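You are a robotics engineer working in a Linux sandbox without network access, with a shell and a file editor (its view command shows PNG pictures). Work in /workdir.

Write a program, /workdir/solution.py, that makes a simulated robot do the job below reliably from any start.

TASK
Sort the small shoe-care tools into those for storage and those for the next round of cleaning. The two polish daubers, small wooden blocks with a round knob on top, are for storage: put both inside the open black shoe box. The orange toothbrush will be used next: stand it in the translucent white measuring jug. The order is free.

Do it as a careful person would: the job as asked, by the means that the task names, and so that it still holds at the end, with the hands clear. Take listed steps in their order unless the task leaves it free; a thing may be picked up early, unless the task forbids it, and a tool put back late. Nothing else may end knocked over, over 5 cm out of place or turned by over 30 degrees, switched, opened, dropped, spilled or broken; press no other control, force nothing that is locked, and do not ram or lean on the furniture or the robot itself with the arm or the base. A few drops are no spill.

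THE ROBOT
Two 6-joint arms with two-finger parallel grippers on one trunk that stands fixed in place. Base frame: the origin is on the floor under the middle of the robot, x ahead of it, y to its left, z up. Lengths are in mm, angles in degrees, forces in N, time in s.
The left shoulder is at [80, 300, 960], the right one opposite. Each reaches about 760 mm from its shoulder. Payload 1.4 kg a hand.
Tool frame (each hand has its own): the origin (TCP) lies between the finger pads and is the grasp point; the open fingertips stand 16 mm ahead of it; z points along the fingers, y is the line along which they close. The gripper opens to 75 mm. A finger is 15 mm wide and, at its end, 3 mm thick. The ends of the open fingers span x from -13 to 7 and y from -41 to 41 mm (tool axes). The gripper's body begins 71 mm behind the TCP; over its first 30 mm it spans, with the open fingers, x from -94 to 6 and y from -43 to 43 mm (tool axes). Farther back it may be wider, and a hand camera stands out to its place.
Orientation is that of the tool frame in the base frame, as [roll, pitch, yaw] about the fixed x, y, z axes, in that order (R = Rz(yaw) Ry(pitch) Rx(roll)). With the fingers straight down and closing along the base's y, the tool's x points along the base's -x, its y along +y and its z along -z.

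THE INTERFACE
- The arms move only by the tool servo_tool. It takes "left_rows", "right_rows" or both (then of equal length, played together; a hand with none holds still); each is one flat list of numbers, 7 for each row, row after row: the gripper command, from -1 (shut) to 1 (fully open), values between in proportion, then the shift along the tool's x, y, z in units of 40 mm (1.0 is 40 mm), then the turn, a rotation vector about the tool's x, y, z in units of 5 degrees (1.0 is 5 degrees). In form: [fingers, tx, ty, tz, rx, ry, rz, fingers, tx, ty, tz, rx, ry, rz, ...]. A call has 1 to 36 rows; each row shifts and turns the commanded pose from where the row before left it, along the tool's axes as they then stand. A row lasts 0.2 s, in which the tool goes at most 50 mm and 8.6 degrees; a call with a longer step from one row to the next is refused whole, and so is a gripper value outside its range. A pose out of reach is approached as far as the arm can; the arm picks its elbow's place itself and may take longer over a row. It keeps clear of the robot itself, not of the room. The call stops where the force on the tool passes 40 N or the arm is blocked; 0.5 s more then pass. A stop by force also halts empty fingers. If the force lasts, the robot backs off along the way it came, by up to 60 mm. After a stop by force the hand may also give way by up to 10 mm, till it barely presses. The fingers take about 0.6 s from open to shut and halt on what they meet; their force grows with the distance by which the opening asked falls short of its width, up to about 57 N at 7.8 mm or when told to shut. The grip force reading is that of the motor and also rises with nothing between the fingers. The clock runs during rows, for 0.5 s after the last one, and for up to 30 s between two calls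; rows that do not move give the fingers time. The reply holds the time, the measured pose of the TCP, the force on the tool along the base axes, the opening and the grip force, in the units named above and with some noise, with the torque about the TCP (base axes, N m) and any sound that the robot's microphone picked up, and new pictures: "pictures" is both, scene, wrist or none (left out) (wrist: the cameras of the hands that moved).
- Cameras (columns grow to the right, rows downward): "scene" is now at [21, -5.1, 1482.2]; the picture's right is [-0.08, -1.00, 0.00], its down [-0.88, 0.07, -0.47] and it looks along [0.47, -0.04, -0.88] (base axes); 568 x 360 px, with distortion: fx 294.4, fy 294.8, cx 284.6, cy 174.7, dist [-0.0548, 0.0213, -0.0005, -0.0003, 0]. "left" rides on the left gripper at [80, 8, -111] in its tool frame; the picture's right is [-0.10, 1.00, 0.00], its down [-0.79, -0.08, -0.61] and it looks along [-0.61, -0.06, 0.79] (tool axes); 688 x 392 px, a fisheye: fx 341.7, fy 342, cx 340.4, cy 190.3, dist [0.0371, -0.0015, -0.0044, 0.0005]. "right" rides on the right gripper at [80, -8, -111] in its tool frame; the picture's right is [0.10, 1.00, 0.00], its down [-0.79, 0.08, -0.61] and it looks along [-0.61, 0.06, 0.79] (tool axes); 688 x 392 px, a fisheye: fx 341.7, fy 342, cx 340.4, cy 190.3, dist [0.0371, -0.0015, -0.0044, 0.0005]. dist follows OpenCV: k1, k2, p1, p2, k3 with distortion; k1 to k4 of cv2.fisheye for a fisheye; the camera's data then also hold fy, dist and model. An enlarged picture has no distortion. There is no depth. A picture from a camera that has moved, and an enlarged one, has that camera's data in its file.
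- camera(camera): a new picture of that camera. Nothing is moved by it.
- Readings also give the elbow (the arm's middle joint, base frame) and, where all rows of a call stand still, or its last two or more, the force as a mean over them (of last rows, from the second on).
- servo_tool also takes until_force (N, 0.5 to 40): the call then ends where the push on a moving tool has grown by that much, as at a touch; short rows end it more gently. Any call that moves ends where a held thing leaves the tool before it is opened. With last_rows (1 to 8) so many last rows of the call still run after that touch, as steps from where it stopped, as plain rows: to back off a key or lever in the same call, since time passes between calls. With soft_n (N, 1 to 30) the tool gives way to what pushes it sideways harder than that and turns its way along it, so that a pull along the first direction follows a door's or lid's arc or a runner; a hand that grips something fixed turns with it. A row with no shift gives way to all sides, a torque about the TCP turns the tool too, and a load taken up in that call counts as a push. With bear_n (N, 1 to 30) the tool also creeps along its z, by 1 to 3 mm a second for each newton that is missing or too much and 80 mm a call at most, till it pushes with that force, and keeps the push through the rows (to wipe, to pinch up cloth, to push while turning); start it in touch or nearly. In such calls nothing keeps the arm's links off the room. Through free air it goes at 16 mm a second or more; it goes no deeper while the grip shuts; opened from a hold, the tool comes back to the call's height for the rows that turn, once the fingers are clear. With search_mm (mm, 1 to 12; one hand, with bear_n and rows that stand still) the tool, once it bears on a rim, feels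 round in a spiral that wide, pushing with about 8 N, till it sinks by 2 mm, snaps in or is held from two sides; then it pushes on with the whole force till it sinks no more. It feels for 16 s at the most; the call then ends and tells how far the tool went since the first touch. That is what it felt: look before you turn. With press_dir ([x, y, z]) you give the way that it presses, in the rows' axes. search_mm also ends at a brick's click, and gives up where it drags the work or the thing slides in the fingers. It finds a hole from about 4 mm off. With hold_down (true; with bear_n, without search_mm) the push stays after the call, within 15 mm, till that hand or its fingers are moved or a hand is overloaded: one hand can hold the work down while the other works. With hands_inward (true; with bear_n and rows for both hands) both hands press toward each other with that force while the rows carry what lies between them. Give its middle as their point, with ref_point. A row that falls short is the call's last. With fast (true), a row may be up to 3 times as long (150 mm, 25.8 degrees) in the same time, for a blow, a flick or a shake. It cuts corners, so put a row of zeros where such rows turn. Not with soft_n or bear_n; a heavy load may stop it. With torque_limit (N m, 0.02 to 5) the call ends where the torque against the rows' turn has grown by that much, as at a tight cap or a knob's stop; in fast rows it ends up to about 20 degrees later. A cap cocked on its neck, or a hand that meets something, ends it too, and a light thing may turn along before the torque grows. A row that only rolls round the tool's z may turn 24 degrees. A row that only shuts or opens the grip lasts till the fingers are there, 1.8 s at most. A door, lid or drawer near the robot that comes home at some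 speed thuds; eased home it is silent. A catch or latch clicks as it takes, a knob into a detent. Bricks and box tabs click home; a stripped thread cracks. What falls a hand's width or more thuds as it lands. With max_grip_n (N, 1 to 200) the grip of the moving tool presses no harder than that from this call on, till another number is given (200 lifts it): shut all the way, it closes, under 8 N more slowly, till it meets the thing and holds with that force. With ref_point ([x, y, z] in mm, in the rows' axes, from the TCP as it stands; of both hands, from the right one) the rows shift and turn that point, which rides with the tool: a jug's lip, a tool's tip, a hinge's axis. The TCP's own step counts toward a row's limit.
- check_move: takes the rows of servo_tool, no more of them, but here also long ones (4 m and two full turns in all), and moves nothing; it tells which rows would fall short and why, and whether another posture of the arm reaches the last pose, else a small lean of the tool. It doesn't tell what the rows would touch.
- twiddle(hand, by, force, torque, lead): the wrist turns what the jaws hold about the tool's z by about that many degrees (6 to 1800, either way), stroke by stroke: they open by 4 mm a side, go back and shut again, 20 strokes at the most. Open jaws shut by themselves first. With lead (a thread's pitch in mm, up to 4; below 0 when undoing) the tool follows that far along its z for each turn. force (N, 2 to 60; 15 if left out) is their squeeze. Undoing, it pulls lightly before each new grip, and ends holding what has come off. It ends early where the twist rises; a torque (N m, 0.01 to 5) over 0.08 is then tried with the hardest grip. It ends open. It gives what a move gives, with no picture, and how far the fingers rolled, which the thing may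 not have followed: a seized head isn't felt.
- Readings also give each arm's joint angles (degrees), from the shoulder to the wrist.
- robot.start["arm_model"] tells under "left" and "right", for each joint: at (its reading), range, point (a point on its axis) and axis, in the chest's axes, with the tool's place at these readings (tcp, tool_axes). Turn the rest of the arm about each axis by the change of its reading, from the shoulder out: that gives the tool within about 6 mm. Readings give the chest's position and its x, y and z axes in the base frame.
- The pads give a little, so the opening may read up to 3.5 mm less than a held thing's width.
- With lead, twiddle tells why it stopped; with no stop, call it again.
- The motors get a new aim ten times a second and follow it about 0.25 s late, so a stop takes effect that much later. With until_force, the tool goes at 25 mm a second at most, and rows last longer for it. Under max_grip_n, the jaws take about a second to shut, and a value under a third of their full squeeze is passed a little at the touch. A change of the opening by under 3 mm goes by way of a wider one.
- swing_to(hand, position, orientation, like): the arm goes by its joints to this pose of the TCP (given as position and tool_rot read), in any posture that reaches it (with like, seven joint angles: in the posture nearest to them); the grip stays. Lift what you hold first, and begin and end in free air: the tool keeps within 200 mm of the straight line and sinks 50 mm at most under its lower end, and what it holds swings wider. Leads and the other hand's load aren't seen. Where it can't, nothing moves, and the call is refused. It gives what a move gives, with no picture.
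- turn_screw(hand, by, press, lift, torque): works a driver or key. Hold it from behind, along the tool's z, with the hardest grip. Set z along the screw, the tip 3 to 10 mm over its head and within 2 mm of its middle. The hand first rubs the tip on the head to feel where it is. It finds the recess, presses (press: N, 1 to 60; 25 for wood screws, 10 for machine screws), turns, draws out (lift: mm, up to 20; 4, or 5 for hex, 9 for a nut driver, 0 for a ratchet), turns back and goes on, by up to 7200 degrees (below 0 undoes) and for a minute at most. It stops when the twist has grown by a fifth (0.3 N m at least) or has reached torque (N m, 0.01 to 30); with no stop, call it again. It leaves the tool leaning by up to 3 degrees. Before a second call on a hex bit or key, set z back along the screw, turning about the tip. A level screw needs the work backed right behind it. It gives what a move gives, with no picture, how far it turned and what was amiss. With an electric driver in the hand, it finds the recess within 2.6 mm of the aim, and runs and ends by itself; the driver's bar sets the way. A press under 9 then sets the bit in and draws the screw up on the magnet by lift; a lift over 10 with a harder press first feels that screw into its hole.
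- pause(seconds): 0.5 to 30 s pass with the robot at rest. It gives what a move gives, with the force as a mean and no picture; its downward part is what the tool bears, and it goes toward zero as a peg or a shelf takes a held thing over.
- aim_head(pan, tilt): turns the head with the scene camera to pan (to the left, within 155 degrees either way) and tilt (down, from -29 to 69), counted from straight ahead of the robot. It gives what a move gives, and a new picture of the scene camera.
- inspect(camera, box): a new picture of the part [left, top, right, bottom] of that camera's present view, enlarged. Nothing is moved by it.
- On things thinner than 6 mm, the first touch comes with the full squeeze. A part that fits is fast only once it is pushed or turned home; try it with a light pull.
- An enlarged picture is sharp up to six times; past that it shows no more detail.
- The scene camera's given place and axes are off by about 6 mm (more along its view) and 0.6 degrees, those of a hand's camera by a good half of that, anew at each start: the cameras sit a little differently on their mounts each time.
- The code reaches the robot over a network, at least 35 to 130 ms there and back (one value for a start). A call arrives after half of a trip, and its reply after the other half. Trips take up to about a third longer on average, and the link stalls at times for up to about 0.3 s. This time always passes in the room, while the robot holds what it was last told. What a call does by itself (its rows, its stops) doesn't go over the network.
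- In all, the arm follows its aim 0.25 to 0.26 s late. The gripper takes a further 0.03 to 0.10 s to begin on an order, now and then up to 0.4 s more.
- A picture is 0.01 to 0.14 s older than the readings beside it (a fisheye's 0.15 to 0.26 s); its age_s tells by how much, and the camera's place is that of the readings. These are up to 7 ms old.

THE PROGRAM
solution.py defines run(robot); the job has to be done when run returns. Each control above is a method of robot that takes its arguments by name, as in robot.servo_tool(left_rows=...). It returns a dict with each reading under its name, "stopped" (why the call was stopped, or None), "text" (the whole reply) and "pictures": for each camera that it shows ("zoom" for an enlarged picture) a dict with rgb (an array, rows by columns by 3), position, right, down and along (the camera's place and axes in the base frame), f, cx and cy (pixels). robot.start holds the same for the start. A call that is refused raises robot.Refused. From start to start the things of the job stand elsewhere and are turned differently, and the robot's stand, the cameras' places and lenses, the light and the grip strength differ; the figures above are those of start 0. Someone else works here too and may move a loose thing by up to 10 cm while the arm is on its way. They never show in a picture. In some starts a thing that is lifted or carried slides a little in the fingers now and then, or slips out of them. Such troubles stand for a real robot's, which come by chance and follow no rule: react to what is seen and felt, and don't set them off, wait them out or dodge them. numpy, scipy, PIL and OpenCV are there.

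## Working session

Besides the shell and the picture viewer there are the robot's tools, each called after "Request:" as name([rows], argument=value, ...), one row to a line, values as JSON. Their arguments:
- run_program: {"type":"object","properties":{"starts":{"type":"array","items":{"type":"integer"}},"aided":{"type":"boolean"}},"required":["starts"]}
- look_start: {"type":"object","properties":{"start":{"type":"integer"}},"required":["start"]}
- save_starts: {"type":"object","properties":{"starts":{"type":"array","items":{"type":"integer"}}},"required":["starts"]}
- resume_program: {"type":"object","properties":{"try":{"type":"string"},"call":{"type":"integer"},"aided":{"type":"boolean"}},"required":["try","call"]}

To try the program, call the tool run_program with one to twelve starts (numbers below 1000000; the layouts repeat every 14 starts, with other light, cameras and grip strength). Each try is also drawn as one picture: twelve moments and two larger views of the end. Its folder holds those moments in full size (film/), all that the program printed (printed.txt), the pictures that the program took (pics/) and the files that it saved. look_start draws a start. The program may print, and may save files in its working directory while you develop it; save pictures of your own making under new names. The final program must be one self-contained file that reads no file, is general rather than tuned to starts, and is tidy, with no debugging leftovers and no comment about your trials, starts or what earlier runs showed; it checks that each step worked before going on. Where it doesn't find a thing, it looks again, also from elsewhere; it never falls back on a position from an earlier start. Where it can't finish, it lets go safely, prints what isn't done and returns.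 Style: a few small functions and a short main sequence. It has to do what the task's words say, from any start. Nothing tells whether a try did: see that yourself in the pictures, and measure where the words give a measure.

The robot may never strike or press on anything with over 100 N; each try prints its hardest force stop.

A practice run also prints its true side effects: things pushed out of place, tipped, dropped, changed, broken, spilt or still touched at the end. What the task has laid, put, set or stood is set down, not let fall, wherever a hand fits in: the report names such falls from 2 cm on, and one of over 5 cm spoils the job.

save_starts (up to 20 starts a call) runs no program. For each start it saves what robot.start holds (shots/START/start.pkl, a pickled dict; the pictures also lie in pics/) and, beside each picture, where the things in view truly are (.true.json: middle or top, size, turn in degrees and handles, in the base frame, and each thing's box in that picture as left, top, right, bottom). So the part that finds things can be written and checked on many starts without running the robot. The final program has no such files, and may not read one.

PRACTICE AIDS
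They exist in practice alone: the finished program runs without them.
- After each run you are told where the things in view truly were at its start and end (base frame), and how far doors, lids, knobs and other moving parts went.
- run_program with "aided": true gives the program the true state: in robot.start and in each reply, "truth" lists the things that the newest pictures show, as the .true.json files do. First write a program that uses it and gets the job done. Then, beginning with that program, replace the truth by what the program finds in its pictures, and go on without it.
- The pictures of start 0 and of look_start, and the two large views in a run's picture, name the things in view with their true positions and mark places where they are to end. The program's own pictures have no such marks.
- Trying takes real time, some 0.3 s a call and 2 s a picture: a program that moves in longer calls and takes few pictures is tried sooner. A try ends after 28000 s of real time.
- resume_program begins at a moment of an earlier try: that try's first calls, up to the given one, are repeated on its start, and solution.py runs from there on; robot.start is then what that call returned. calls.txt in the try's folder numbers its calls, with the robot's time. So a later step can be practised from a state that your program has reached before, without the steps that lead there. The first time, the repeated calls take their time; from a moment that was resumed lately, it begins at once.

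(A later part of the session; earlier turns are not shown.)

```bash
cd /workdir; cat src/3_*.py src/5_*.py
```

```text
# ---------------------------------------------------------------- seeing

SEEN = 0.55  # the least score of a fit that counts
FLAT = np.array([X, Y])
TABLE_TINT = np.float32([.09, 0, -.11])  # its red, green and blue against white, as logarithms


def ramp(values, low, high):
    return np.clip((values - low) / (high - low), 0, 1)


def crop(image, corner, size):
    matrix = np.array([[1, 0, -corner[0]], [0, 1, -corner[1]]], float)
    return cv2.warpAffine(image, matrix, tuple(map(int, size)), flags=cv2.INTER_NEAREST)


def fill(image, pixels, value):
    cv2.fillConvexPoly(image, cv2.convexHull((pixels * 8 + .5).astype(np.int32)), value, shift=3)


def edges_of(image):
    """An image's edges as vectors of length up to 1 at twice their angle, so that either side may be the brighter."""
    down, right = np.gradient(np.atleast_3d(cv2.GaussianBlur(image, (0, 0), 1.5)), axis=(0, 1))
    strength = (right ** 2 + down ** 2).sum(-1, keepdims=True) + .04 ** 2
    return np.stack([(right ** 2 - down ** 2).sum(-1), (2 * right * down).sum(-1)], -1) / strength


class View:
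    """A picture with its camera, and maps (0 to 1) of what is open to view and of where each colour is.
    Colours are reckoned against that of the table, as it looks between the things near a centre."""

    def __init__(self, picture, centre, radius, things=()):
        self.camera, self.eye = picture, np.array(picture["position"], float)
        self.axes = np.array([picture[axis] for axis in ("right", "down", "along")], float)
        logs = np.log(np.asarray(picture["rgb"], np.float32) + 5)
        self.open = np.ones(logs.shape[:2], np.float32)
        spots = lathe(*[(min(radius, 150) * part ** .5, TABLE) for part in np.linspace(.1, 1, 12)]) + centre * (X + Y)
        table = self.sample(logs, spots)[self.sample(1 - self.mask(things, 8), spots) > 0]
        table = table if len(table) > 20 else logs.reshape(-1, 3)
        self.logs = logs - np.percentile(table, 40, axis=0).astype(np.float32)
        self.edges = edges_of(logs)
        red, green, blue = np.moveaxis(self.logs, -1, 0)
        self.colours = {"tan": ramp(red - blue, .11, .23) * ramp(red, -.1, .15),
                        "brown": ramp(red - blue, .41, .51),
                        "orange": ramp(red - green, .28, .38),
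                        "white": ramp(self.logs.min(-1), .17, .45) * ramp(np.ptp(self.logs + TABLE_TINT, -1), .41, .28)}

    def sample(self, image, points):
        """What an image of the picture's size holds at the points; 0 beyond its border."""
        pixels = self.project(points).astype(np.float32)
        values = cv2.remap(image, pixels.reshape(-1, pixels.shape[-2], 2), None, cv2.INTER_NEAREST)
        return values.reshape(points.shape[:-1] + image.shape[2:])

    def project(self, points):
        camera, local = self.camera, (points - self.eye) @ self.axes.T
        aside = norm(local[..., :2]) + 1e-9
        if camera.get("model") == "fisheye":
            angle = np.minimum(np.arctan2(aside, local[..., 2]), 1.5)
            radius = angle * np.polyval([*camera["dist"][::-1], 1], angle ** 2)
        else:
            radius = aside / np.maximum(local[..., 2], aside / 3)
        focal = camera["f"], camera.get("fy", camera["f"])
        return local[..., :2] * (radius / aside)[..., None] * focal + (camera["cx"], camera["cy"])

    def pixel_size(self, point):
        return norm(point - self.eye) / self.camera["f"]

    def colours_of(self, thing):
        return [colour for colour in self.colours if any(colour in colours for colours, _ in thing.kind.parts)]

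    def outlines(self, thing):
        """The colours and the corner pixels of the thing's parts, the farthest first."""
        parts = [(colours, place(thing.pose, corners)) for colours, corners in thing.kind.parts]
        parts.sort(key=lambda part: -norm(part[1].mean(0) - self.eye))
        return [(colours, self.project(corners)) for colours, corners in parts]

    def mask(self, things, margin=0.0):
        """The pixels that the things cover, widened by a margin in mm."""
        mask = np.zeros_like(self.open)
        for thing in things:
            own = np.zeros_like(mask)
            for _, pixels in self.outlines(thing):
                fill(own, pixels, 1)
            width = 2 * round(margin / self.pixel_size(middle(thing))) + 1
            mask = np.maximum(mask, cv2.dilate(own, np.ones((width, width), np.uint8)))
        return mask

    def pass_over(self, things):
        self.open *= 1 - self.mask(things, 3)

    def pass_over_arm(self, hand, tool):
        for centre, radius in zip(*arm_balls(hand, tool, FULL_GAP)):
            pixel = self.project(centre).astype(int).tolist()
            cv2.circle(self.open, pixel, int((radius + 10) / self.pixel_size(centre)), 0, cv2.FILLED)

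    def narrowed(self, colour, rim=None):
        """The view of one colour alone and, with a rim, only of what shows within it."""
        view = copy.copy(self)
        view.colours = {colour: self.colours[colour]}
        if rim is not None:
            view.open = np.zeros_like(self.open)
            fill(view.open, self.project(rim), 1)
        return view


def draw(outlines, size, shade):
    image = np.zeros(size[::-1], np.float32)
    for colours, pixels in outlines:
        fill(image, pixels, shade(colours))
    return image


def colour_match(view, colours, outlines, size, blur, window):
    """For each shift of the outlines in the window, how well each colour fills them and ends at them."""
    seen, agreement, ideal = window(view.open), 0, 0
    for colour in colours:
        mask = draw(outlines, size, lambda own: float(colour in own))
        stencil = cv2.GaussianBlur(mask, (0, 0), blur / 4) - cv2.GaussianBlur(mask, (0, 0), blur)
        agreement += cv2.matchTemplate(window(view.colours[colour]) * seen, stencil, cv2.TM_CCORR)
        ideal += stencil * mask
    return agreement / (.7 * cv2.matchTemplate(seen, ideal, cv2.TM_CCORR) + .3 * ideal.sum() + 1e-6)


def edge_match(view, outlines, size, window):
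    """The like for the picture's edges, which also show against a background of the thing's colour."""
    shades = sorted({colours for colours, _ in outlines}, key=len)
    stencil = edges_of(draw(outlines, size, lambda own: 1 + shades.index(own) / 3))
    return cv2.matchTemplate(window(view.edges), stencil, cv2.TM_CCORR) / (.75 * (stencil ** 2).sum() + 1e-6)


def slide(view, thing, reach, plane=FLAT, doubt=0.0, by_edges=False):
    """Shift the thing in a plane, by up to reach, to where its outline fits the picture best.
    The score is about 1 for a perfect fit, less by doubt at the end of the reach."""
    centre, outlines = middle(thing), view.outlines(thing)
    scale = (view.project(centre + plane) - view.project(centre)).T
    margin = np.ceil(reach * norm(scale)).astype(int)
    blur = thing.kind.halo * norm(scale).max()
    pixels = np.clip(np.vstack([pixels for _, pixels in outlines]), -margin, view.open.shape[::-1] + margin)
    corner = np.floor(pixels.min(0) - 2.5 * blur)
    size = (pixels.max(0) + 2.5 * blur - corner).astype(int) + 2
    outlines = [(colours, pixels - corner) for colours, pixels in outlines]
    window = partial(crop, corner=corner - margin, size=size + 2 * margin)
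    score = colour_match(view, view.colours_of(thing), outlines, size, blur, window)
    if by_edges:
        score = (score + edge_match(view, outlines, size, window)) / 2
    offsets = (np.stack(np.indices(score.shape)[::-1], -1) - margin) @ np.linalg.inv(scale).T
    far = (offsets ** 2).sum(-1) / reach ** 2
    score = np.where(far <= 1, score - doubt * far, -1)
    best = np.unravel_index(score.argmax(), score.shape)
    return Thing(thing.kind, shift(*(offsets[best] @ plane)) @ thing.pose, score[best])


def surest(things):
    return max(things, key=lambda thing: thing.score - .04 * (thing.kind in DAUBERS[1:]))


def turned(thing, angles):
    """Copies of the thing, turned about the upright through its middle."""
    about = shift(*middle(thing))
    return [Thing(thing.kind, about @ turn(Z, angle) @ np.linalg.inv(about) @ thing.pose) for angle in angles]


def refine(view, thing, reach=14.0):
    """The best fit near the thing's pose, trusted only as far as all of its colours show."""
    for part in (.6, .3, .15, .07):
        angles = part * thing.kind.step * np.array([0, -1, 1])
        thing = surest(slide(view, guess, reach, by_edges=thing.kind is BOX) for guess in turned(thing, angles))
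        reach = max(reach / 2, 6)
    weakest = min(slide(view.narrowed(colour), thing, 4).score for colour in view.colours_of(thing))
    return replace(thing, score=min(thing.score, weakest + .3))


def guesses(kind, spots):
    """The thing on the table with its middle over each spot, turned every way."""
    things = [Thing(kind, shift(*spot[:2] - kind.middle[:2], TABLE)) for spot in spots]
    return [guess for thing in things for guess in turned(thing, np.arange(0, kind.period, kind.step))]


def search(view, kinds, spots, reach):
    """The best fit of one of the kinds within reach of one of the spots."""
    rough = [slide(view, thing, reach) for kind in kinds for thing in guesses(kind, spots)]
    rough.sort(key=lambda thing: -thing.score)
    return surest(refine(view, thing) for thing in rough[:4])


def sight(view, thing, grip):
    """How far from its expected place the hand's camera sees the spot to be gripped, and the score.
    A fit far from there has to be clearly better."""
    expected, fits = origin(thing.pose @ grip), []

    def worth(fit):
        return fit.score - min(norm(middle(fit) - expected) / 65, .4) ** 2

    for roll in thing.kind.rolls:
        parts = [(colours, place(roll, corners)) for colours, corners in thing.kind.parts]
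        kind = replace(thing.kind, parts=parts, middle=origin(grip))
        best = Thing(kind, thing.pose)
        for reach, depths, angle in ((70, (-75, -50, -25, -10, 10, 30, 60), 5), (10, (-8, 8), kind.step / 4),
                                     (5, (-4, 4), kind.step / 8)):
            ray = (middle(best) - view.eye) / norm(middle(best) - view.eye)
            across = np.linalg.svd(ray[None])[2][1:]
            options = [slide(view, Thing(kind, shift(*(depth * ray)) @ guess.pose), reach, across, reach / 200, True)
                       for guess in turned(best, (0, -angle, angle)) for depth in (0, *depths)]
            best = max(options, key=worth)
        fits.append(best)
    best = max(fits, key=worth)
    return middle(best) - expected, best.score


def daubers_in(view, box, most):
    """They are told from the cardboard by their browner knobs."""
    view = view.narrowed("brown", place(box.pose, slab(*BOX_INSIDE - 12, BOX_HEIGHT, BOX_HEIGHT)))
    spots, found = origin(box.pose @ shift([-100, 0, 100])), []
    for _ in range(most):
        for kind in DAUBERS[:2]:
            dauber = search(view, [kind], spots, 95)
            if dauber.score > SEEN and past_box_wall(box, middle(dauber)) < 0:
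                found.append(dauber)
                view.pass_over([dauber])
                break
    return found


def toothbrush_in(view, jug):
    view = view.narrowed("brown", place(jug.pose, lathe((JUG_RADII[1] - 4, JUG_HEIGHT))))
    area = (view.colours["brown"] * view.open).sum() * view.pixel_size(middle(jug)) ** 2
    return [Thing(TOOTHBRUSH, jug.pose @ turn(Y, -90))] if area > 30 else []


def map_table(view, scene):
    """Find the near edge, where the bright floor ends, and whatever else is bright on the table."""
    cells = np.concatenate([np.stack(np.indices(MAP_SHAPE), -1) * MAP_CELL + MAP_CORNER,
                            np.full(MAP_SHAPE + (1,), TABLE)], -1)
    clear = 1 - view.mask(scene.standing, 7)
    bright = (view.logs[..., 0] > .45) * np.maximum(view.colours["white"], view.colours["tan"]) * clear
    central = cells[:, np.abs(cells[0, :, 1]) < 250]
    floor = view.sample(bright, central).sum(1) > .25 * view.sample(clear, central).sum(1) + 2
    scene.edge = cells[floor & (cells[:, 0, 0] < 560), 0, 0].max(initial=MAP_CORNER[0]) + 14
    taken = (view.sample(bright, cells + CLUTTER_HEIGHT / 2.5 * Z) > .5) & (cells[..., 0] > scene.edge + 10)
    taken = cv2.morphologyEx(taken.astype(np.uint8), cv2.MORPH_OPEN, np.ones((3, 3), np.uint8))
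    scene.clutter = np.minimum(cv2.distanceTransform(1 - taken, cv2.DIST_L2, 5), 100) * MAP_CELL
# ---------------------------------------------------------------- moving a hand

CLEAR_HEIGHT = TABLE + 320


class Hand:
    """One arm: its last reading and the opening that its fingers are told to keep."""

    def __init__(self, robot, name):
        self.robot, self.name = robot, name
        self.reading = robot.start
        self.opening = FULL_GAP

    @property
    def tool(self):
        pose = shift(*self.reading[self.name + "_position"])
        pose[:3, :3] = Rotation.from_euler("xyz", self.reading[self.name + "_tool_rot"], degrees=True).as_matrix()
        return pose

    @property
    def gap(self):
        return self.reading[self.name + "_finger_gap"]

    @property
    def holding(self):
        return self.opening == 0 and self.gap > EMPTY_GAP

    def play(self, tools, **options):
        """Send the steps between tool poses as rows; False if the robot stopped on the way."""
        steps = np.linalg.inv(tools[:-1]) @ tools[1:]
        turns = Rotation.from_matrix(steps[:, :3, :3]).as_rotvec(degrees=True)
        rows = np.c_[np.full(len(steps), 2 * self.opening / FULL_GAP - 1), origin(steps) / 40, turns / 5]
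        for first in range(0, len(rows), 36):
            options[self.name + "_rows"] = rows[first:first + 36].ravel().tolist()
            try:
                self.reading = self.robot.servo_tool(**options)
            except self.robot.Refused:
                return False
            if self.reading["stopped"]:
                print("Stopped:", self.reading["stopped"])
                return False
        return True

    def follow(self, tools, step=32.0, **options):
        """Go by the joints through the tool poses, starting and ending gently."""
        dense = joint_path(self.name, [self.tool] + list(tools), 60)
        steps = np.linalg.inv(dense[:-1]) @ dense[1:]
        length = np.r_[0, np.cumsum(np.maximum(norm(origin(steps)), 5 * angle_of(steps)) + 1e-6)]
        count = int(length[-1] / step) + 2
        speeds = np.minimum(np.minimum(np.arange(count) + 1, count - np.arange(count)), 2)
        picks = np.searchsorted(length, np.cumsum(speeds) / speeds.sum() * length[-1] - 1e-7)
        return self.play(np.array([self.tool, *dense[picks[:-1]], tools[-1]]), **options)

    def settle(self, point, within=3.0):
        """Make up for the lag of the soft joints; tells whether the hand has got to the point."""
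        for _ in range(5):
            miss = point - origin(self.tool)
            if norm(miss) < within or not self.follow([shift(*.6 * miss) @ self.tool], step=10):
                break
        return norm(point - origin(self.tool)) < within + 9

    def reach(self, tools, step=32.0, within=3.0):
        return self.follow(tools, step) and self.settle(origin(tools[-1]), within)

    def rise(self, entry):
        """Go up along the entry vector, but no higher than it takes to be clear of everything."""
        part = min((CLEAR_HEIGHT - self.tool[2, 3]) / entry[2], 1)
        return part < .1 or self.follow(way_up(self.name, self.tool, origin(self.tool), part * entry), step=18)

    def park(self):
        if norm(origin(self.tool) - origin(PARKED[self.name])) > 40:
            self.rise(110 * Z)
            self.follow([PARKED[self.name]])

    def set_fingers(self, opening):
        self.opening = opening
        self.play(np.array([np.eye(4)] * 2))
        self.play(np.array([np.eye(4)] * 3))

    def touch_down(self, tries=2):
        """Sink until the hand or its load bears lightly on something; tells whether it does."""
        for _ in range(tries):
            start = self.tool
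            going = self.play(np.array([np.eye(4)] * 21), bear_n=3, press_dir=(-start[2, :3]).tolist())
            if not going or start[2, 3] - self.tool[2, 3] < 33:
                return True
        return False
```

```bash
cd /workdir; cat src/6_*.py; cat dev/held.py; cat dev/t25.py; cat dev/t32.py
```

```text
# ---------------------------------------------------------------- the survey

WANTED = {"dauber": 2, "toothbrush": 1}
WORKPLACE = np.array([600.0, 30.0, TABLE + 50])
SPOTS = origin(combos(shift([480, 660]), shift(y=np.arange(-450, 451, 180))))


class Head:
    """The head camera, with the offset that brings what it sees into line with the arms."""

    def __init__(self, robot):
        self.robot, self.offset = robot, np.zeros(3)

    def eye(self, pan=0):
        """Aim the head; gives a function that takes an enlarged view of what is around a centre."""
        frame = View(self.robot.aim_head(pan=pan, tilt=52)["pictures"]["scene"], WORKPLACE, 150)
        size = np.array(frame.open.shape[::-1])

        def look(centre, radius, things):
            pixel = np.clip(frame.project(centre - self.offset), 0, size)
            half = size / size[0] * radius * frame.camera["f"] / ((centre - frame.eye) @ frame.axes[2])
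            box = np.clip([pixel - half, pixel + half], 0, size).astype(int).ravel().tolist()
            picture = self.robot.inspect(camera="scene", box=box)["pictures"]["zoom"]
            return View({**picture, "position": picture["position"] + self.offset}, centre, radius, things)
        return look


def hand_eye(hand):
    """The like for a picture of the hand's camera."""
    return partial(View, hand.robot.camera(camera=hand.name)["pictures"][hand.name])


def lacking(things, name):
    return WANTED[name] - sum(thing.kind.name == name for thing in things)


def take_in(scene, look, centre):
    """Add to the scene what it lacks so far and this camera shows."""
    view = look(centre, 620, scene.standing)
    if not scene.box:
        box, jug = search(view, [BOX], SPOTS, 130), search(view, [JUG], SPOTS, 130)
        if min(box.score, jug.score) < SEEN:
            return
        scene.box, scene.jug = box, jug
    box, jug, *_ = known = [refine(view, thing, 40) for thing in scene.standing]
    for kinds in ([TOOTHBRUSH], DAUBERS, DAUBERS):
        view.pass_over(known)
        if lacking(scene.tools, kinds[0].name) and (thing := search(view, kinds[:2], SPOTS, 130)).score > SEEN - .1:
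            close = look(middle(thing), 150, known + [thing])
            close.pass_over(known)
            thing = search(close, kinds, [middle(thing)], 45)
            if thing.score > SEEN and past_box_wall(box, middle(thing)) > 0:
                scene.loose.append(thing)
                known.append(thing)
    if lacking(scene.tools, "dauber"):
        scene.in_box = max(scene.in_box, daubers_in(view, box, lacking(scene.loose, "dauber")), key=len)
    if lacking(scene.tools, "toothbrush"):
        scene.in_jug = toothbrush_in(look(middle(jug), 190, known), jug)
    if scene.clutter is None:
        map_table(view, scene)


def hiding_places(scene):
    """Where a thing may be that the head doesn't see: in its home, or behind the box or the jug."""
    homes = [middle(home) for name, home in (("dauber", scene.box), ("toothbrush", scene.jug))
             if lacking(scene.tools, name)]
    behind = [origin(thing.pose) * (X + Y) * (1 + 110 / norm(origin(thing.pose)[:2])) + (TABLE + 40) * Z
              for thing in (scene.box, scene.jug)]
    return homes + behind


def survey(head, hands, missed):
    """Find everything anew: with the head and, for what that doesn't show, with a hand from above."""
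    scene = Scene(missed)
    for hand in hands.values():
        hand.park()
    for pan in (0, 25, -25):
        if not scene.box:
            take_in(scene, head.eye(pan), WORKPLACE + 8 * pan * Y)
    for spot in hiding_places(scene) if scene.box else ():
        if len(scene.tools) < sum(WANTED.values()) and (lookout := plan_lookout(scene, spot)):
            hand, tool = hands[lookout[0]], lookout[1]
            hand.follow(way_across(scene, scene.box, hand.name, hand.tool, tool))
            take_in(scene, hand_eye(hand), spot)
            hand.follow(way_across(scene, scene.box, hand.name, hand.tool, PARKED[hand.name]))
    return scene


# ---------------------------------------------------------------- the steps of a move

def undisturbed(head, hand, scene):
    """Whether the box and the jug still stand where they were seen; if not, the scene is put right."""
    view, still = head.eye()(WORKPLACE, 620, scene.standing), True
    view.pass_over_arm(hand.name, hand.tool)
    for home in (scene.box, scene.jug):
        seen = slide(view, home, 115, doubt=.1)
        if seen.score > SEEN - .1 and norm(middle(seen) - middle(home)) > 20:
            print(f"The {home.kind.name} has been moved.")
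            home.pose, still = seen.pose, False
    return still


def close_in(hand, scene, move):
    """From just short of the grip, correct the thing's pose by the hand's camera; False if it isn't there."""
    thing, planned = move.thing, move.thing.pose
    for _ in range(2):
        view = hand_eye(hand)(origin(thing.pose @ move.grip), 90, scene.standing)
        offset, score = sight(view, thing, move.grip)
        if score < .45 or norm(origin(thing.pose) + offset - origin(planned)) > 55:
            return False
        thing.pose = shift(*offset) @ thing.pose
        tool = thing.pose @ move.grip
        short = within_reach(hand.name, tool @ shift(z=8 - STANDOFF), origin(tool), spare=6)
        tool = within_reach(hand.name, short @ shift(z=STANDOFF - 8), origin(tool), spare=6)
        move.grip = np.linalg.inv(thing.pose) @ tool
        if not hand.reach([tool @ shift(z=8 - STANDOFF)], step=10, within=4):
            return False
        if norm(offset) < 12:
            break
    return True


def grasp(hand, thing):
    """Shut the fingers; tells whether they hold the thing. What lies flat is gripped from the table up,
    which is felt for once more when they are nearly shut, as the lower fingertip rises on its way in."""
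    for opening in (16, 0) if thing.kind.flat else (0,):
        if thing.kind.flat and not hand.touch_down(tries=1):
            return False
        hand.set_fingers(opening)
    least, most = thing.kind.width
    return least < hand.gap < most


def lift(hand, scene, move):
    """Take the thing off the table, draw it clear and raise it; tells whether it hasn't slid in the fingers."""
    thing, gripped = move.thing, hand.gap
    thing.aside = way_out(scene, thing, move)
    way = lift_way(hand.name, thing.aside @ thing.pose, move.grip)
    if norm(origin(thing.aside)[:2]) > 1:
        way.insert(0, shift(z=thing.aside[2, 3]) @ hand.tool)
    return hand.follow(way, step=20) and hand.holding and hand.gap > gripped - 1.3


def take(head, hand, scene, move):
    """Come up to the thing, grip it and lift it; tells whether it is held well."""
    thing = move.thing
    way = reach_way(hand.name, thing.pose, move.grip)
    hand.opening = roomy_gap(scene, thing, hand.name, way[0])
    return (hand.reach(way_across(scene, thing, hand.name, hand.tool, way[-1]), within=8)
            and undisturbed(head, hand, scene)
            and hand.reach(way[-2:0:-1], step=20, within=4)
            and close_in(hand, scene, move)
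            and hand.reach([shift(z=14 if thing.kind.flat else 1) @ thing.pose @ move.grip], step=10)
            and grasp(hand, thing)
            and lift(hand, scene, move))


def realign(head, scene, move, miss):
    """Where the head missed the thing's place, it will have missed the others' in much the same way."""
    step = np.clip(.6 * miss, -20, 20) * (X + Y)
    head.offset = head.offset + step
    for other in [scene.box, scene.jug] + scene.tools:
        if other is not move.thing:
            other.pose = shift(*step) @ other.pose
    if move.home and (better := way_home(scene, move.thing, move.grip)).quality > LEAST:
        move.goal, move.entry = better.goal, better.entry


def bring(hand, scene, move):
    """Carry the thing to above its goal."""
    above = lift_way(hand.name, move.goal, move.grip, move.entry)[-1]
    return hand.reach(way_across(scene, move.thing, hand.name, hand.tool, above, move.grip), within=5)


def line_up(head, hand, scene, move):
    """Shift the goal by what the head sees the toothbrush hang off its place above the jug."""
    view = head.eye()(middle(scene.jug) + 60 * Z, 320, scene.standing)
    held = Thing(TOOTHBRUSH, hand.tool @ np.linalg.inv(move.grip))
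    seen = slide(view.narrowed("orange"), held, 45, doubt=.15)
    if seen.score > SEEN:
        move.goal = shift(*.6 * (origin(held.pose) - origin(seen.pose))) @ move.goal


def lower(hand, move):
    """Lower the thing until it rests on something; tells whether that is at its goal's height."""
    way = lift_way(hand.name, move.goal, move.grip, move.entry)
    below = [tool for tool in way[-2:1:-1] + [shift(z=18) @ way[0]] if tool[2, 3] < hand.tool[2, 3]]
    if hand.holding and below:
        hand.reach(below, step=15, within=4)
    return hand.holding and hand.touch_down() and hand.tool[2, 3] < way[0][2, 3] + 30


def put(head, hand, scene, move):
    """Set the thing down at its goal; tells whether it rests there."""
    if not (bring(hand, scene, move) and undisturbed(head, hand, scene)):
        return False
    if move.home is scene.jug:
        line_up(head, hand, scene, move)
    return lower(hand, move)


def withdraw(hand, scene, move):
    """Open the fingers and leave, upward first."""
    hand.set_fingers(max(roomy_gap(scene, move.thing, hand.name, hand.tool), min(hand.gap + 15, FULL_GAP)))
    hand.rise(move.entry)
    hand.follow(way_across(scene, move.thing, hand.name, hand.tool, PARKED[hand.name]))


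def carry_out(head, hand, scene, move):
    """Make the move. Where a step fails, the thing is set back and that pose is shunned from then on."""
    seen, start = move.thing.pose, move.thing.pose @ move.grip
    if not take(head, hand, scene, move):
        print(f"The {move.thing.kind.name} wasn't picked up.")
        scene.missed.append(start)
        move = replace(move, goal=move.thing.aside @ move.thing.pose, entry=LIFT)
        lower(hand, move)
    else:
        realign(head, scene, move, origin(move.thing.pose) - origin(seen))
        goal = move.goal @ move.grip
        if not put(head, hand, scene, move):
            print(f"The {move.thing.kind.name} wasn't set down where it was meant to be.")
            scene.missed.append(goal)
            if hand.holding:
                hand.rise(move.entry)
                move = plan_retreat(scene, move)
                bring(hand, scene, move)
                lower(hand, move)
    withdraw(hand, scene, move)


def report(scene):
    if not scene.box:
        print("Not done: the shoe box and the measuring jug weren't both found.")
    elif lacking(scene.in_box, "dauber") or lacking(scene.in_jug, "toothbrush"):
        print(f"Not done: {len(scene.in_box)} of 2 daubers seen in the box,",
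              f"the toothbrush {'seen' if scene.in_jug else 'not seen'} in the jug,",
              f"{len(scene.loose)} of the tools still on the table.")
    else:
        print("Done: both daubers are in the box and the toothbrush stands in the jug.")


MOST_MOVES = 14


def run(robot):
    head, hands, missed = Head(robot), {name: Hand(robot, name) for name in SIDES}, []
    scene = survey(head, hands, missed)
    for _ in range(MOST_MOVES):
        move = plan_move(scene)
        if not move:
            break
        carry_out(head, hands[move.hand], scene, move)
        scene = survey(head, hands, missed)
    report(scene)
import pickle
def run(robot):
    head, hands, missed = Head(robot), {name: Hand(robot, name) for name in SIDES}, []
    rng = np.random.default_rng(int(abs(robot.start["left_ft_force"][0]) * 1000 + abs(robot.start["right_position"][0]) * 10)); data = []
    def sample(tag, hand, scene, move):
        r = robot.camera(camera=hand.name); t = [t for t in r.get("truth", []) if "tooth" in t["name"]]
        data.append(dict(tag=tag, pic=r["pictures"][hand.name], tool=hand.tool, grip=move.grip, hand=hand.name, gap=hand.gap, truth=t, box=scene.box.pose, jug=scene.jug.pose))
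        pickle.dump(data, open("held.pkl", "wb")); print(tag, hand.gap, t and t[0]["tilt"], end="; ")
    for rep in range(4):
        scene = survey(head, hands, missed)
        th = [t for t in scene.loose if t.kind is TOOTHBRUSH]
        if not th: break
        th = th[0]; th.aside = way_out(scene, th); at = rate_at_home(scene, th)
        move = plan_direct(scene, th, at)
        if move.quality < 8 or rep in (0, 2):
            ms = [m for m in plan_detours(scene, th, at) if m.quality > 8] if move.quality < 12 else []
            if ms: move = max(ms, key=lambda m: m.quality + rng.uniform(0, 6))
            else:
                G, N = from_all_sides(TOOTHBRUSH, np.arange(len(TOOTHBRUSH.grips))); opts = []
                for h in SIDES:
                    opts += [(h, G[i]) for i in np.flatnonzero(rate(scene, th, h, th.pose, G, aside=th.aside) - TOOTHBRUSH.costs[N] > 8)]
                if not opts: break
                h, g = opts[rng.integers(len(opts))]; move = Move(0, h, th, g, th.pose, LIFT)
        hand = hands[move.hand]
        if take(head, hand, scene, move):
            sample("lift", hand, scene, move)
            if bring(hand, scene, move): sample("bring", hand, scene, move)
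            if rep == 3 and hand.holding:
                hand.rise(move.entry); move = replace(move, goal=shift(z=40) @ th.pose, entry=LIFT); bring(hand, scene, move)
                for n in (6, 4, 3, 2, 1.5, 1):
                    if hand.holding:
                        hand.play(np.array([np.eye(4)] * 5), max_grip_n=n); hand.play(np.array([np.eye(4)] * 3), max_grip_n=200); sample(f"weak{n}", hand, scene, move)
                return
            if move.home and hand.holding:
                move = plan_retreat(scene, move); bring(hand, scene, move)
        else:
            move = replace(move, goal=move.thing.aside @ move.thing.pose, entry=LIFT)
        lower(hand, move); withdraw(hand, scene, move)
import sys, json, numpy as np
sys.path.insert(0,'/workdir')
from PIL import Image
import solution as S
from solution import *
def load(p):
    d=json.load(open(p+'.json')); d=d.get('camera',d) if isinstance(d.get('camera'),dict) else d
    d['rgb']=np.array(Image.open(p+'.png').convert('RGB')); return d
if __name__=='__main__':
    r='runs/045_start220/pics/'
    for n in ('007','043','087','110','142','165','174','206'):
        v=View(load(r+n+'_zoom'),WORKPLACE,620)
        j=search(v,[JUG],SPOTS,130)
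        print(n,np.round(origin(j.pose)),round(np.degrees(np.arctan2(j.pose[1,0],j.pose[0,0]))),round(float(j.score),2))
exec(open('dev/t30.py').read().split("if __name__=='__main__':\n    R=")[0])
def pose(p,r):
    P=shift(*p); P[:3,:3]=Rotation.from_euler('xyz',r,degrees=True).as_matrix(); return P
sc=scn(12); th=[t for t in sc.loose if t.kind is TOOTHBRUSH][0]; sc.loose=[th]
a=pose([606.9,55.0,858.5],[175.0,49.5,-176.4]); b=pose([520.4,-324.8,1065.3],[-162.7,-25.7,-66.9])
grip=shift(140,0,9)@turn(Z,180)@turn(Y,-44)@DOWN@shift(z=-9)
print('held middle',middle(Thing(TOOTHBRUSH,a@np.linalg.inv(grip))),'at end',middle(Thing(TOOTHBRUSH,b@np.linalg.inv(grip))))
np.set_printoptions(linewidth=220,suppress=True)
w=np.array([a]+way_across(sc,th,'right',a,b,grip)); d=joint_path('right',list(w),2)
print('tcp',np.round(origin(w)).astype(int).tolist())
print('end',np.round(origin(w@np.linalg.inv(grip))).astype(int).tolist())
print('load',np.round(carry_room(sc,th,d@np.linalg.inv(grip))))
print('spare',np.round(solve_arm('right',w)[1])); print(np.round(solve_arm('right',w)[0]))
print('joint path tcp',np.round(origin(joint_path('right',[a,b],12))).astype(int).tolist())
for sw in range(-140,141,10):
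    g=grip@shift(z=9)@turn(Y,sw)@shift(z=-9); P=b@np.linalg.inv(g); m=middle(Thing(TOOTHBRUSH,P))
    if norm(m-[551,-384,1054])<32: print('swivel',sw,np.round(m),np.round(origin(P)))
```

```bash
cd /workdir; cat src/4_*.py
```

```text
# ---------------------------------------------------------------- planning

AMPLE, ENOUGH, LEAST = 28.0, 14.0, -6.0  # clearances
STANDOFF = 55.0                          # the hand waits this far back from a grip
LIFT = np.array([0, 0, 145.0])
CARTON_CORNER = (645.0, 320.0)           # a tall carton stands beyond and left of this
PARKED = {hand: shift(370, 380 * side, 1120) @ turn(Z, 14 * side) @ turn(Y, -45) @ DOWN for hand, side in SIDES.items()}


@dataclass
class Move:
    """One hand takes a thing to a goal pose, coming down along the entry vector."""
    quality: float
    hand: str
    thing: Thing
    grip: np.ndarray
    goal: np.ndarray
    entry: np.ndarray
    home: Thing = None   # the box or the jug; None for another place on the table


def room_around(scene, thing, centres):
    """Distance of points from all that stands on the table, but for the thing itself."""
    height = centres[..., 2] - TABLE
    box = np.hypot(past_box_wall(scene.box, centres), np.maximum(height - BOX_HEIGHT, 0))
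    jug = np.hypot(past_jug_wall(scene.jug, centres), np.maximum(height - JUG_HEIGHT, 0))
    clutter = np.hypot(past_clutter(scene, centres), np.maximum(height - CLUTTER_HEIGHT, 0))
    carton = (CARTON_CORNER - centres[..., :2]).max(-1) + 15
    others = [other for other in scene.tools + [scene.jug] if other is not thing]
    balls = np.vstack([balls_of(other) for other in others])
    flat = centres.reshape(-1, 3)
    squares = (flat ** 2).sum(1)[:, None] - 2 * flat @ balls[:, :3].T + (balls[:, :3] ** 2).sum(1)
    rest = (np.sqrt(np.maximum(squares, 0)) - balls[:, 3]).min(1).reshape(height.shape)
    return np.minimum.reduce([box - 2, jug - 2, clutter, carton, rest])


def brink(scene, points):
    """By how much the foremost of the points is too near the table's edge."""
    return np.maximum(scene.edge + 70 - points[..., 0].min(-1), 0)


def clearance(scene, thing, hand, tools, grip=None):
    """The arm's least clearance at each tool pose; with a grip, the thing is in the hand."""
    centres, radii = arm_balls(hand, tools, thing.kind.gaps[0])
    above_table = (centres[..., 2] - TABLE - radii)[..., 8:]
    room = np.minimum((room_around(scene, thing, centres) - radii).min(-1), above_table.min(-1) + 4)
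    if grip is not None:
        load = place(tools @ np.linalg.inv(grip), thing.kind.balls[:, :3])
        room = np.minimum(room, (room_around(scene, thing, load) - thing.kind.balls[:, 3]).min(-1) + 16)
    return room


def ease(scene, thing, hand, tools, grip=None):
    """Clearance or spare reach, whichever is shorter."""
    return np.minimum(clearance(scene, thing, hand, tools, grip), solve_arm(hand, tools)[1] + 12)


def roomy_gap(scene, thing, hand, tool):
    """An opening as much wider than the least one as there is room for."""
    least, most = thing.kind.gaps
    return np.clip(least + 2 * (clearance(scene, thing, hand, tool[None])[0] - ENOUGH), least, most)


def way_up(hand, tools, pivot, entry, parts=(.15, .4, .7, 1)):
    """Tool poses that rise along the entry vector, leaning outward where the reach asks for it."""
    steps = [part * entry + 0 * pivot for part in parts]
    return [within_reach(hand, shift(*np.moveaxis(step, -1, 0)) @ tools, pivot + step) for step in steps]


def lift_way(hand, poses, grip, entry=LIFT):
    """From where the thing rests up into free air."""
    return [poses @ grip] + way_up(hand, poses @ grip, origin(poses), entry)


def reach_way(hand, poses, grip, entry=LIFT):
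    """From the grip back along the fingers and up into free air."""
    back = poses @ grip @ shift(z=-STANDOFF)
    return [poses @ grip, back] + way_up(hand, back, origin(back), entry * [0, 0, .75], (.35, .7, 1))


def way_out(scene, thing, move=None):
    """The shift that takes the thing just off the table and, if need be, out from under the jug's handle
    or away from a wall; and, as far as the move's hand has room for it, in from the table's edge."""
    pulls = origin(combos(shift(z=[12, 26]), turn(Z, np.arange(0, 360, 30)), shift(np.arange(0, 81, 20))))[:, None]
    balls = balls_of(thing)
    paths = (pulls * (np.linspace(0, 1, 5)[:, None] * (X + Y) + Z), pulls + np.arange(15, 150, 15)[:, None] * Z)
    drawn, lifted = [(room_around(scene, thing, balls[:, :3] + path[:, :, None]) - balls[:, 3]).min((1, 2))
                     for path in paths]
    worth = np.minimum(np.minimum(drawn + 12, lifted), 18)
    if move:
        worth = np.minimum(worth, rate(scene, thing, move.hand, shift(*pulls[:, 0].T) @ thing.pose, move.grip) + 4)
        worth -= brink(scene, balls[:, :3] + pulls) / 7
    return shift(*pulls[(worth - norm(pulls[:, 0, :2]) / 20 + pulls[:, 0, 2] / 5).argmax(), 0])


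def carry_room(scene, thing, poses):
    """How far the thing stays from all else at each pose; negative by how deep it dips into the box or the jug."""
    centres = place(poses, thing.kind.balls[:, :3])
    height = centres[..., 2] - TABLE
    box = np.maximum(past_box_wall(scene.box, centres), height - BOX_HEIGHT)
    jug = np.maximum(past_jug_wall(scene.jug, centres), height - JUG_HEIGHT)
    return (np.minimum.reduce([height, box, jug, room_around(scene, thing, centres)]) - thing.kind.balls[:, 3]).min(-1)


def carry_cost(scene, thing, tools, grip):
    """Grows where the load comes near anything, also if it has tipped in the fingers, or leaves the table."""
    poses = tools @ np.linalg.inv(grip @ turn(Y, [[0], [-22], [22]]))
    shortfall = np.maximum(36 - carry_room(scene, thing, poses), 0)
    overhang = brink(scene, place(poses[0], thing.kind.balls[:, :3]))
    return (shortfall.max(-1) + shortfall.mean(-1) / 2) @ [.8, .3, .3] + overhang.mean() / 2


def way_across(scene, thing, hand, start, end, grip=None):
    """Tool poses through free air, bent as little as clears what is between. With a grip, the thing
    is in the hand, and the straight way is tried too, since it keeps a long load level."""
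    paths = [joint_path(hand, [start, end], 12)] + ([] if grip is None else [straight_path(start, end, 12)])
    arch = np.sin(np.linspace(0, np.pi, 13)[1:-1]) ** .5
    ways = []
    for path, ahead, rise in itertools.product(paths, (0, -25, -50, 25, 50), (0, 20, 40, 70, 100, 140)):
        bent = shift(ahead * arch, 0, rise * arch) @ path[1:-1]
        way = within_reach(hand, bent, origin(bent))
        worth = min(clearance(scene, thing, hand, way).min(), 45) + 12 * min(solve_arm(hand, way)[1].min(), 0)
        if grip is not None:
            worth -= carry_cost(scene, thing, way, grip)
        ways.append((worth - abs(ahead) / 5 - rise / 8, [*way, end]))
    return max(ways, key=lambda rated: rated[0])[1]


def sight_room(scene, thing, poses, grips):
    """How far the line from the waiting hand's camera to the thing passes from all else."""
    eyes = place(poses @ grips @ shift(z=-STANDOFF), HAND_CAMERA)
    marks = place(poses, thing.kind.middle[None]) / 2 + origin(poses @ grips)[:, None] / 2
    return room_around(scene, thing, eyes + np.linspace(.1, .85, 12)[:, None] * (marks - eyes)).min(-1)


def rate(scene, thing, hand, poses, grips, entries=LIFT, aside=None):
    """The least ease in putting the thing down at each pose with the grip or, given the shift
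    that draws it aside, in taking it from there."""
    poses, grips = np.broadcast_arrays(poses, grips)
    entries = np.broadcast_to(entries, (len(poses), 3))
    quality = np.where(solve_arm(hand, poses @ grips)[1] > 3, AMPLE, -np.inf)
    live = np.flatnonzero(quality > 0)
    if len(live):
        quality[live] = np.minimum(AMPLE, ease(scene, thing, hand, poses[live] @ grips[live]))
    for way, starts in [(lift_way, poses)] if aside is None else [(lift_way, aside @ poses), (reach_way, poses)]:
        live = np.flatnonzero(quality > LEAST)
        if len(live):
            for tools in way(hand, starts[live], grips[live], entries[live]):
                here = ease(scene, thing, hand, tools, grips[live] if way is lift_way else None)
                quality[live] = np.minimum(quality[live], here)
    if aside is not None and len(live):
        quality[live] = np.minimum(quality[live], np.maximum(sight_room(scene, thing, poses[live], grips[live]), 5))
    for missed in scene.missed:
        apart = np.linalg.inv(missed) @ poses @ grips
        quality -= 6 * np.exp(-(norm(origin(apart)) / 30) ** 2 - (angle_of(apart) / 30) ** 2)
    return quality


def places_in_box(box):
    """Poses on the box's floor with their entry vectors and costs; the middle is liked best."""
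    spots = combos(shift(np.arange(-100, 101, 25)), shift(y=np.arange(-40, 41, 20), z=BOX_FLOOR))
    poses = combos(box.pose, spots, turn(Z, np.arange(0, 360, 15)))
    return poses, np.tile(LIFT, (len(poses), 1)), norm(origin(poses) - origin(box.pose)) / 40


def places_in_jug(jug):
    """Poses that lean across the jug, head up; the handle's end enters through the middle."""
    poses = combos(jug.pose, turn(Z, np.arange(0, 360, 15)), shift(-30, 0, JUG_FLOOR + 2),
                   turn(Y, np.array([26, 19, 12]) - 90), turn(X, np.arange(0, 360, 20)), shift(z=-4))
    entries = (origin(jug.pose) - origin(poses)) * [1, 1, 0] + (JUG_HEIGHT + 25) * Z
    return poses, entries, (np.degrees(np.arcsin(poses[:, 2, 0])) - 64) / 3


def places_on_table(scene, thing):
    """Poses with room all around the thing and its middle well on the table."""
    kind, centres = thing.kind, thing.kind.balls[:, :3]
    grid = combos(shift(np.arange(scene.edge + 45, 621, 20)), shift(y=np.arange(-220, 161, 20), z=TABLE))
    poses = combos(grid, turn(Z, np.arange(0, 360, 10 if kind is TOOTHBRUSH else 60)), shift(-centres[:, 0].mean()))
    points = place(poses, centres)
    outside = (past_box_wall(scene.box, points) > 0) & (past_jug_wall(scene.jug, points) > 0)
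    roomy = room_around(scene, thing, points) - kind.balls[:, 3] > (12 if kind is TOOTHBRUSH else 30)
    return poses[(outside & roomy & (points[..., 0] > scene.edge - 25)).all(-1)]


def from_all_sides(kind, numbers):
    """The grips with these numbers from each side where the open fingers get past the thing, and their numbers."""
    grips, numbers = combos(turn(Z, kind.sides), kind.grips[numbers]), np.tile(numbers, len(kind.sides))
    fingers = hand_balls(kind.gaps[0])
    centres = place(grips[:, None] @ shift(z=np.linspace(-STANDOFF, 0, 6)), fingers[:, :3])
    room = norm(centres[..., None, :] - kind.balls[:, :3]) - fingers[:, 3:] - kind.balls[:, 3]
    passing = room.min((1, 2, 3)) > 3
    return grips[passing], numbers[passing]


def home_of(scene, thing):
    """Where the thing belongs, and the hand that is nearer to there."""
    home = scene.jug if thing.kind is TOOTHBRUSH else scene.box
    return home, min(SIDES, key=lambda hand: norm(origin(home.pose) - arm_foot(hand)))


def way_home(scene, thing, grip):
    """The best place in the box or the jug for the thing, held by this grip."""
    home, hand = home_of(scene, thing)
    poses, entries, costs = places_in_jug(home) if home.kind is JUG else places_in_box(home)
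    quality = rate(scene, thing, hand, poses, grip, entries) - costs
    best = quality.argmax()
    return Move(quality[best], hand, thing, grip, poses[best], entries[best], home)


def rate_at_home(scene, thing):
    """For each of the thing's grips, how well it can be set down where it belongs."""
    return np.array([way_home(scene, thing, grip).quality if homing else -np.inf
                     for grip, homing in zip(thing.kind.grips, thing.kind.homing)])


def plan_direct(scene, thing, at_home):
    """The best move that takes the thing straight home."""
    grips, numbers = from_all_sides(thing.kind, np.flatnonzero(thing.kind.homing))
    hand = home_of(scene, thing)[1]
    taking = rate(scene, thing, hand, thing.pose, grips, aside=thing.aside) - thing.kind.costs[numbers]
    quality = np.minimum(taking, at_home[numbers])
    best = (quality + .05 * (taking + at_home[numbers])).argmax()
    return replace(way_home(scene, thing, grips[best]), quality=quality[best])


def spread(values, count, margin):
    """The numbers of the best value and of others, spread evenly over those that come near it."""
    order = np.argsort(-values)[:(values > max(values.max() - margin, LEAST)).sum()]
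    return order[np.unique(np.linspace(0, len(order) - 1, min(count, len(order))).astype(int))]


def effort(kind, poses, goals):
    """A measure of how far a thing has to be shifted and turned."""
    turning = angle_of(np.linalg.inv(poses) @ goals) / 90 if kind is not DAUBERS[0] else 0
    middle = shift(kind.balls[:, 0].mean())
    return norm(origin(goals @ middle) - origin(poses @ middle)) / 150 + turning


def prospects(scene, thing, poses, at_home):
    """How well the thing could be taken home from each pose, if need be by way of another."""
    kind, hand = thing.kind, home_of(scene, thing)[1]
    grips, numbers = from_all_sides(kind, spread(at_home, 15 if kind is TOOTHBRUSH else 5, 14))
    worth = np.full(len(poses), -np.inf)
    for i in range(0, len(grips), 1 if len(grips) < 20 else 17):
        taking = rate(scene, thing, hand, poses, grips[i], aside=np.eye(4)) - kind.costs[numbers[i]]
        worth = np.maximum(worth, np.minimum(taking, at_home[numbers[i]]))
    worth -= np.maximum(scene.edge + 40 - place(poses, kind.balls[:, :3])[..., 0].min(-1), 0) / 8
    good = spread(worth, 40, 8)
    onward = worth[good] - 6 - 6 * effort(kind, poses[:, None], poses[good])
    return np.maximum(worth, onward.max(1, initial=-np.inf))


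def plan_detours(scene, thing, at_home):
    """Moves to places on the table from which the thing is easier to take home than now."""
    kind = thing.kind
    poses = np.concatenate([thing.pose[None], places_on_table(scene, thing)])
    worth = prospects(scene, thing, poses, at_home)
    better = np.flatnonzero(worth > max(worth[0] + 3, LEAST))
    if not len(better):
        return []
    better = better[spread(worth[better], 250, 20)]
    poses, worth = poses[better], worth[better]
    grips, numbers = from_all_sides(kind, np.arange(len(kind.grips)))
    moves = []
    for hand in SIDES:
        taking = rate(scene, thing, hand, thing.pose, grips, aside=thing.aside) - kind.costs[numbers]
        for i in spread(taking, 24, 10):
            putting = np.minimum(worth, rate(scene, thing, hand, poses, grips[i]) - kind.costs[numbers[i]])
            quality = np.minimum(putting, taking[i]) + .1 * (putting + taking[i] - 2 * ENOUGH)
            quality -= effort(kind, thing.pose, poses) / 2 + 2
            moves.append(Move(quality.max(), hand, thing, grips[i], poses[quality.argmax()], LIFT))
    return moves


def plan_retreat(scene, move):
    """The move that sets the held thing down on the table again, as near to where it was as there is room."""
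    thing = move.thing
    poses = np.concatenate([[thing.aside @ thing.pose], places_on_table(scene, thing)])
    quality = np.minimum(rate(scene, thing, move.hand, poses, move.grip), ENOUGH)
    best = (quality - 10 * effort(thing.kind, poses[0], poses)).argmax()
    return Move(quality[best], move.hand, thing, move.grip, poses[best], LIFT)


def plan_move(scene):
    """The next move: straight home where that leaves enough room, the farthest dauber first;
    else the best of those and of the moves to a better place on the table."""
    things = sorted(scene.loose, key=lambda thing: (thing.kind is TOOTHBRUSH, -thing.pose[0, 3]))
    at_home, moves = {}, []
    for thing in things:
        thing.aside, at_home[thing] = way_out(scene, thing), rate_at_home(scene, thing)
        moves.append(plan_direct(scene, thing, at_home[thing]))
        if moves[-1].quality >= ENOUGH:
            return moves[-1]
    for thing in things:
        moves += plan_detours(scene, thing, at_home[thing])
    return max((move for move in moves if move.quality > LEAST), key=lambda move: move.quality, default=None)


def plan_lookout(scene, spot):
    """The hand and the tool pose whose camera looks down on the spot most steeply, well clear of all."""
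    tools = combos(shift(*spot), turn(Z, np.arange(-90, 91, 15)), turn(Y, -np.arange(0, 51, 5)), DOWN,
                   turn(Z, np.arange(-90, 91, 30)), shift(z=[-210, -250]))
    rays = place(tools, HAND_CAMERA)[:, 0] - spot
    options = []
    for hand in SIDES:
        steep = np.where(ease(scene, scene.box, hand, tools) > AMPLE, rays[:, 2] / norm(rays), 0)
        steep -= np.abs(solve_arm(hand, tools)[0][:, [0, 4, 5]]).sum(1) / 3000
        options.append((steep.max(), hand, tools[steep.argmax()]))
    steepness, hand, tool = max(options, key=lambda option: option[0])
    return (hand, tool) if steepness > 0 else None
```

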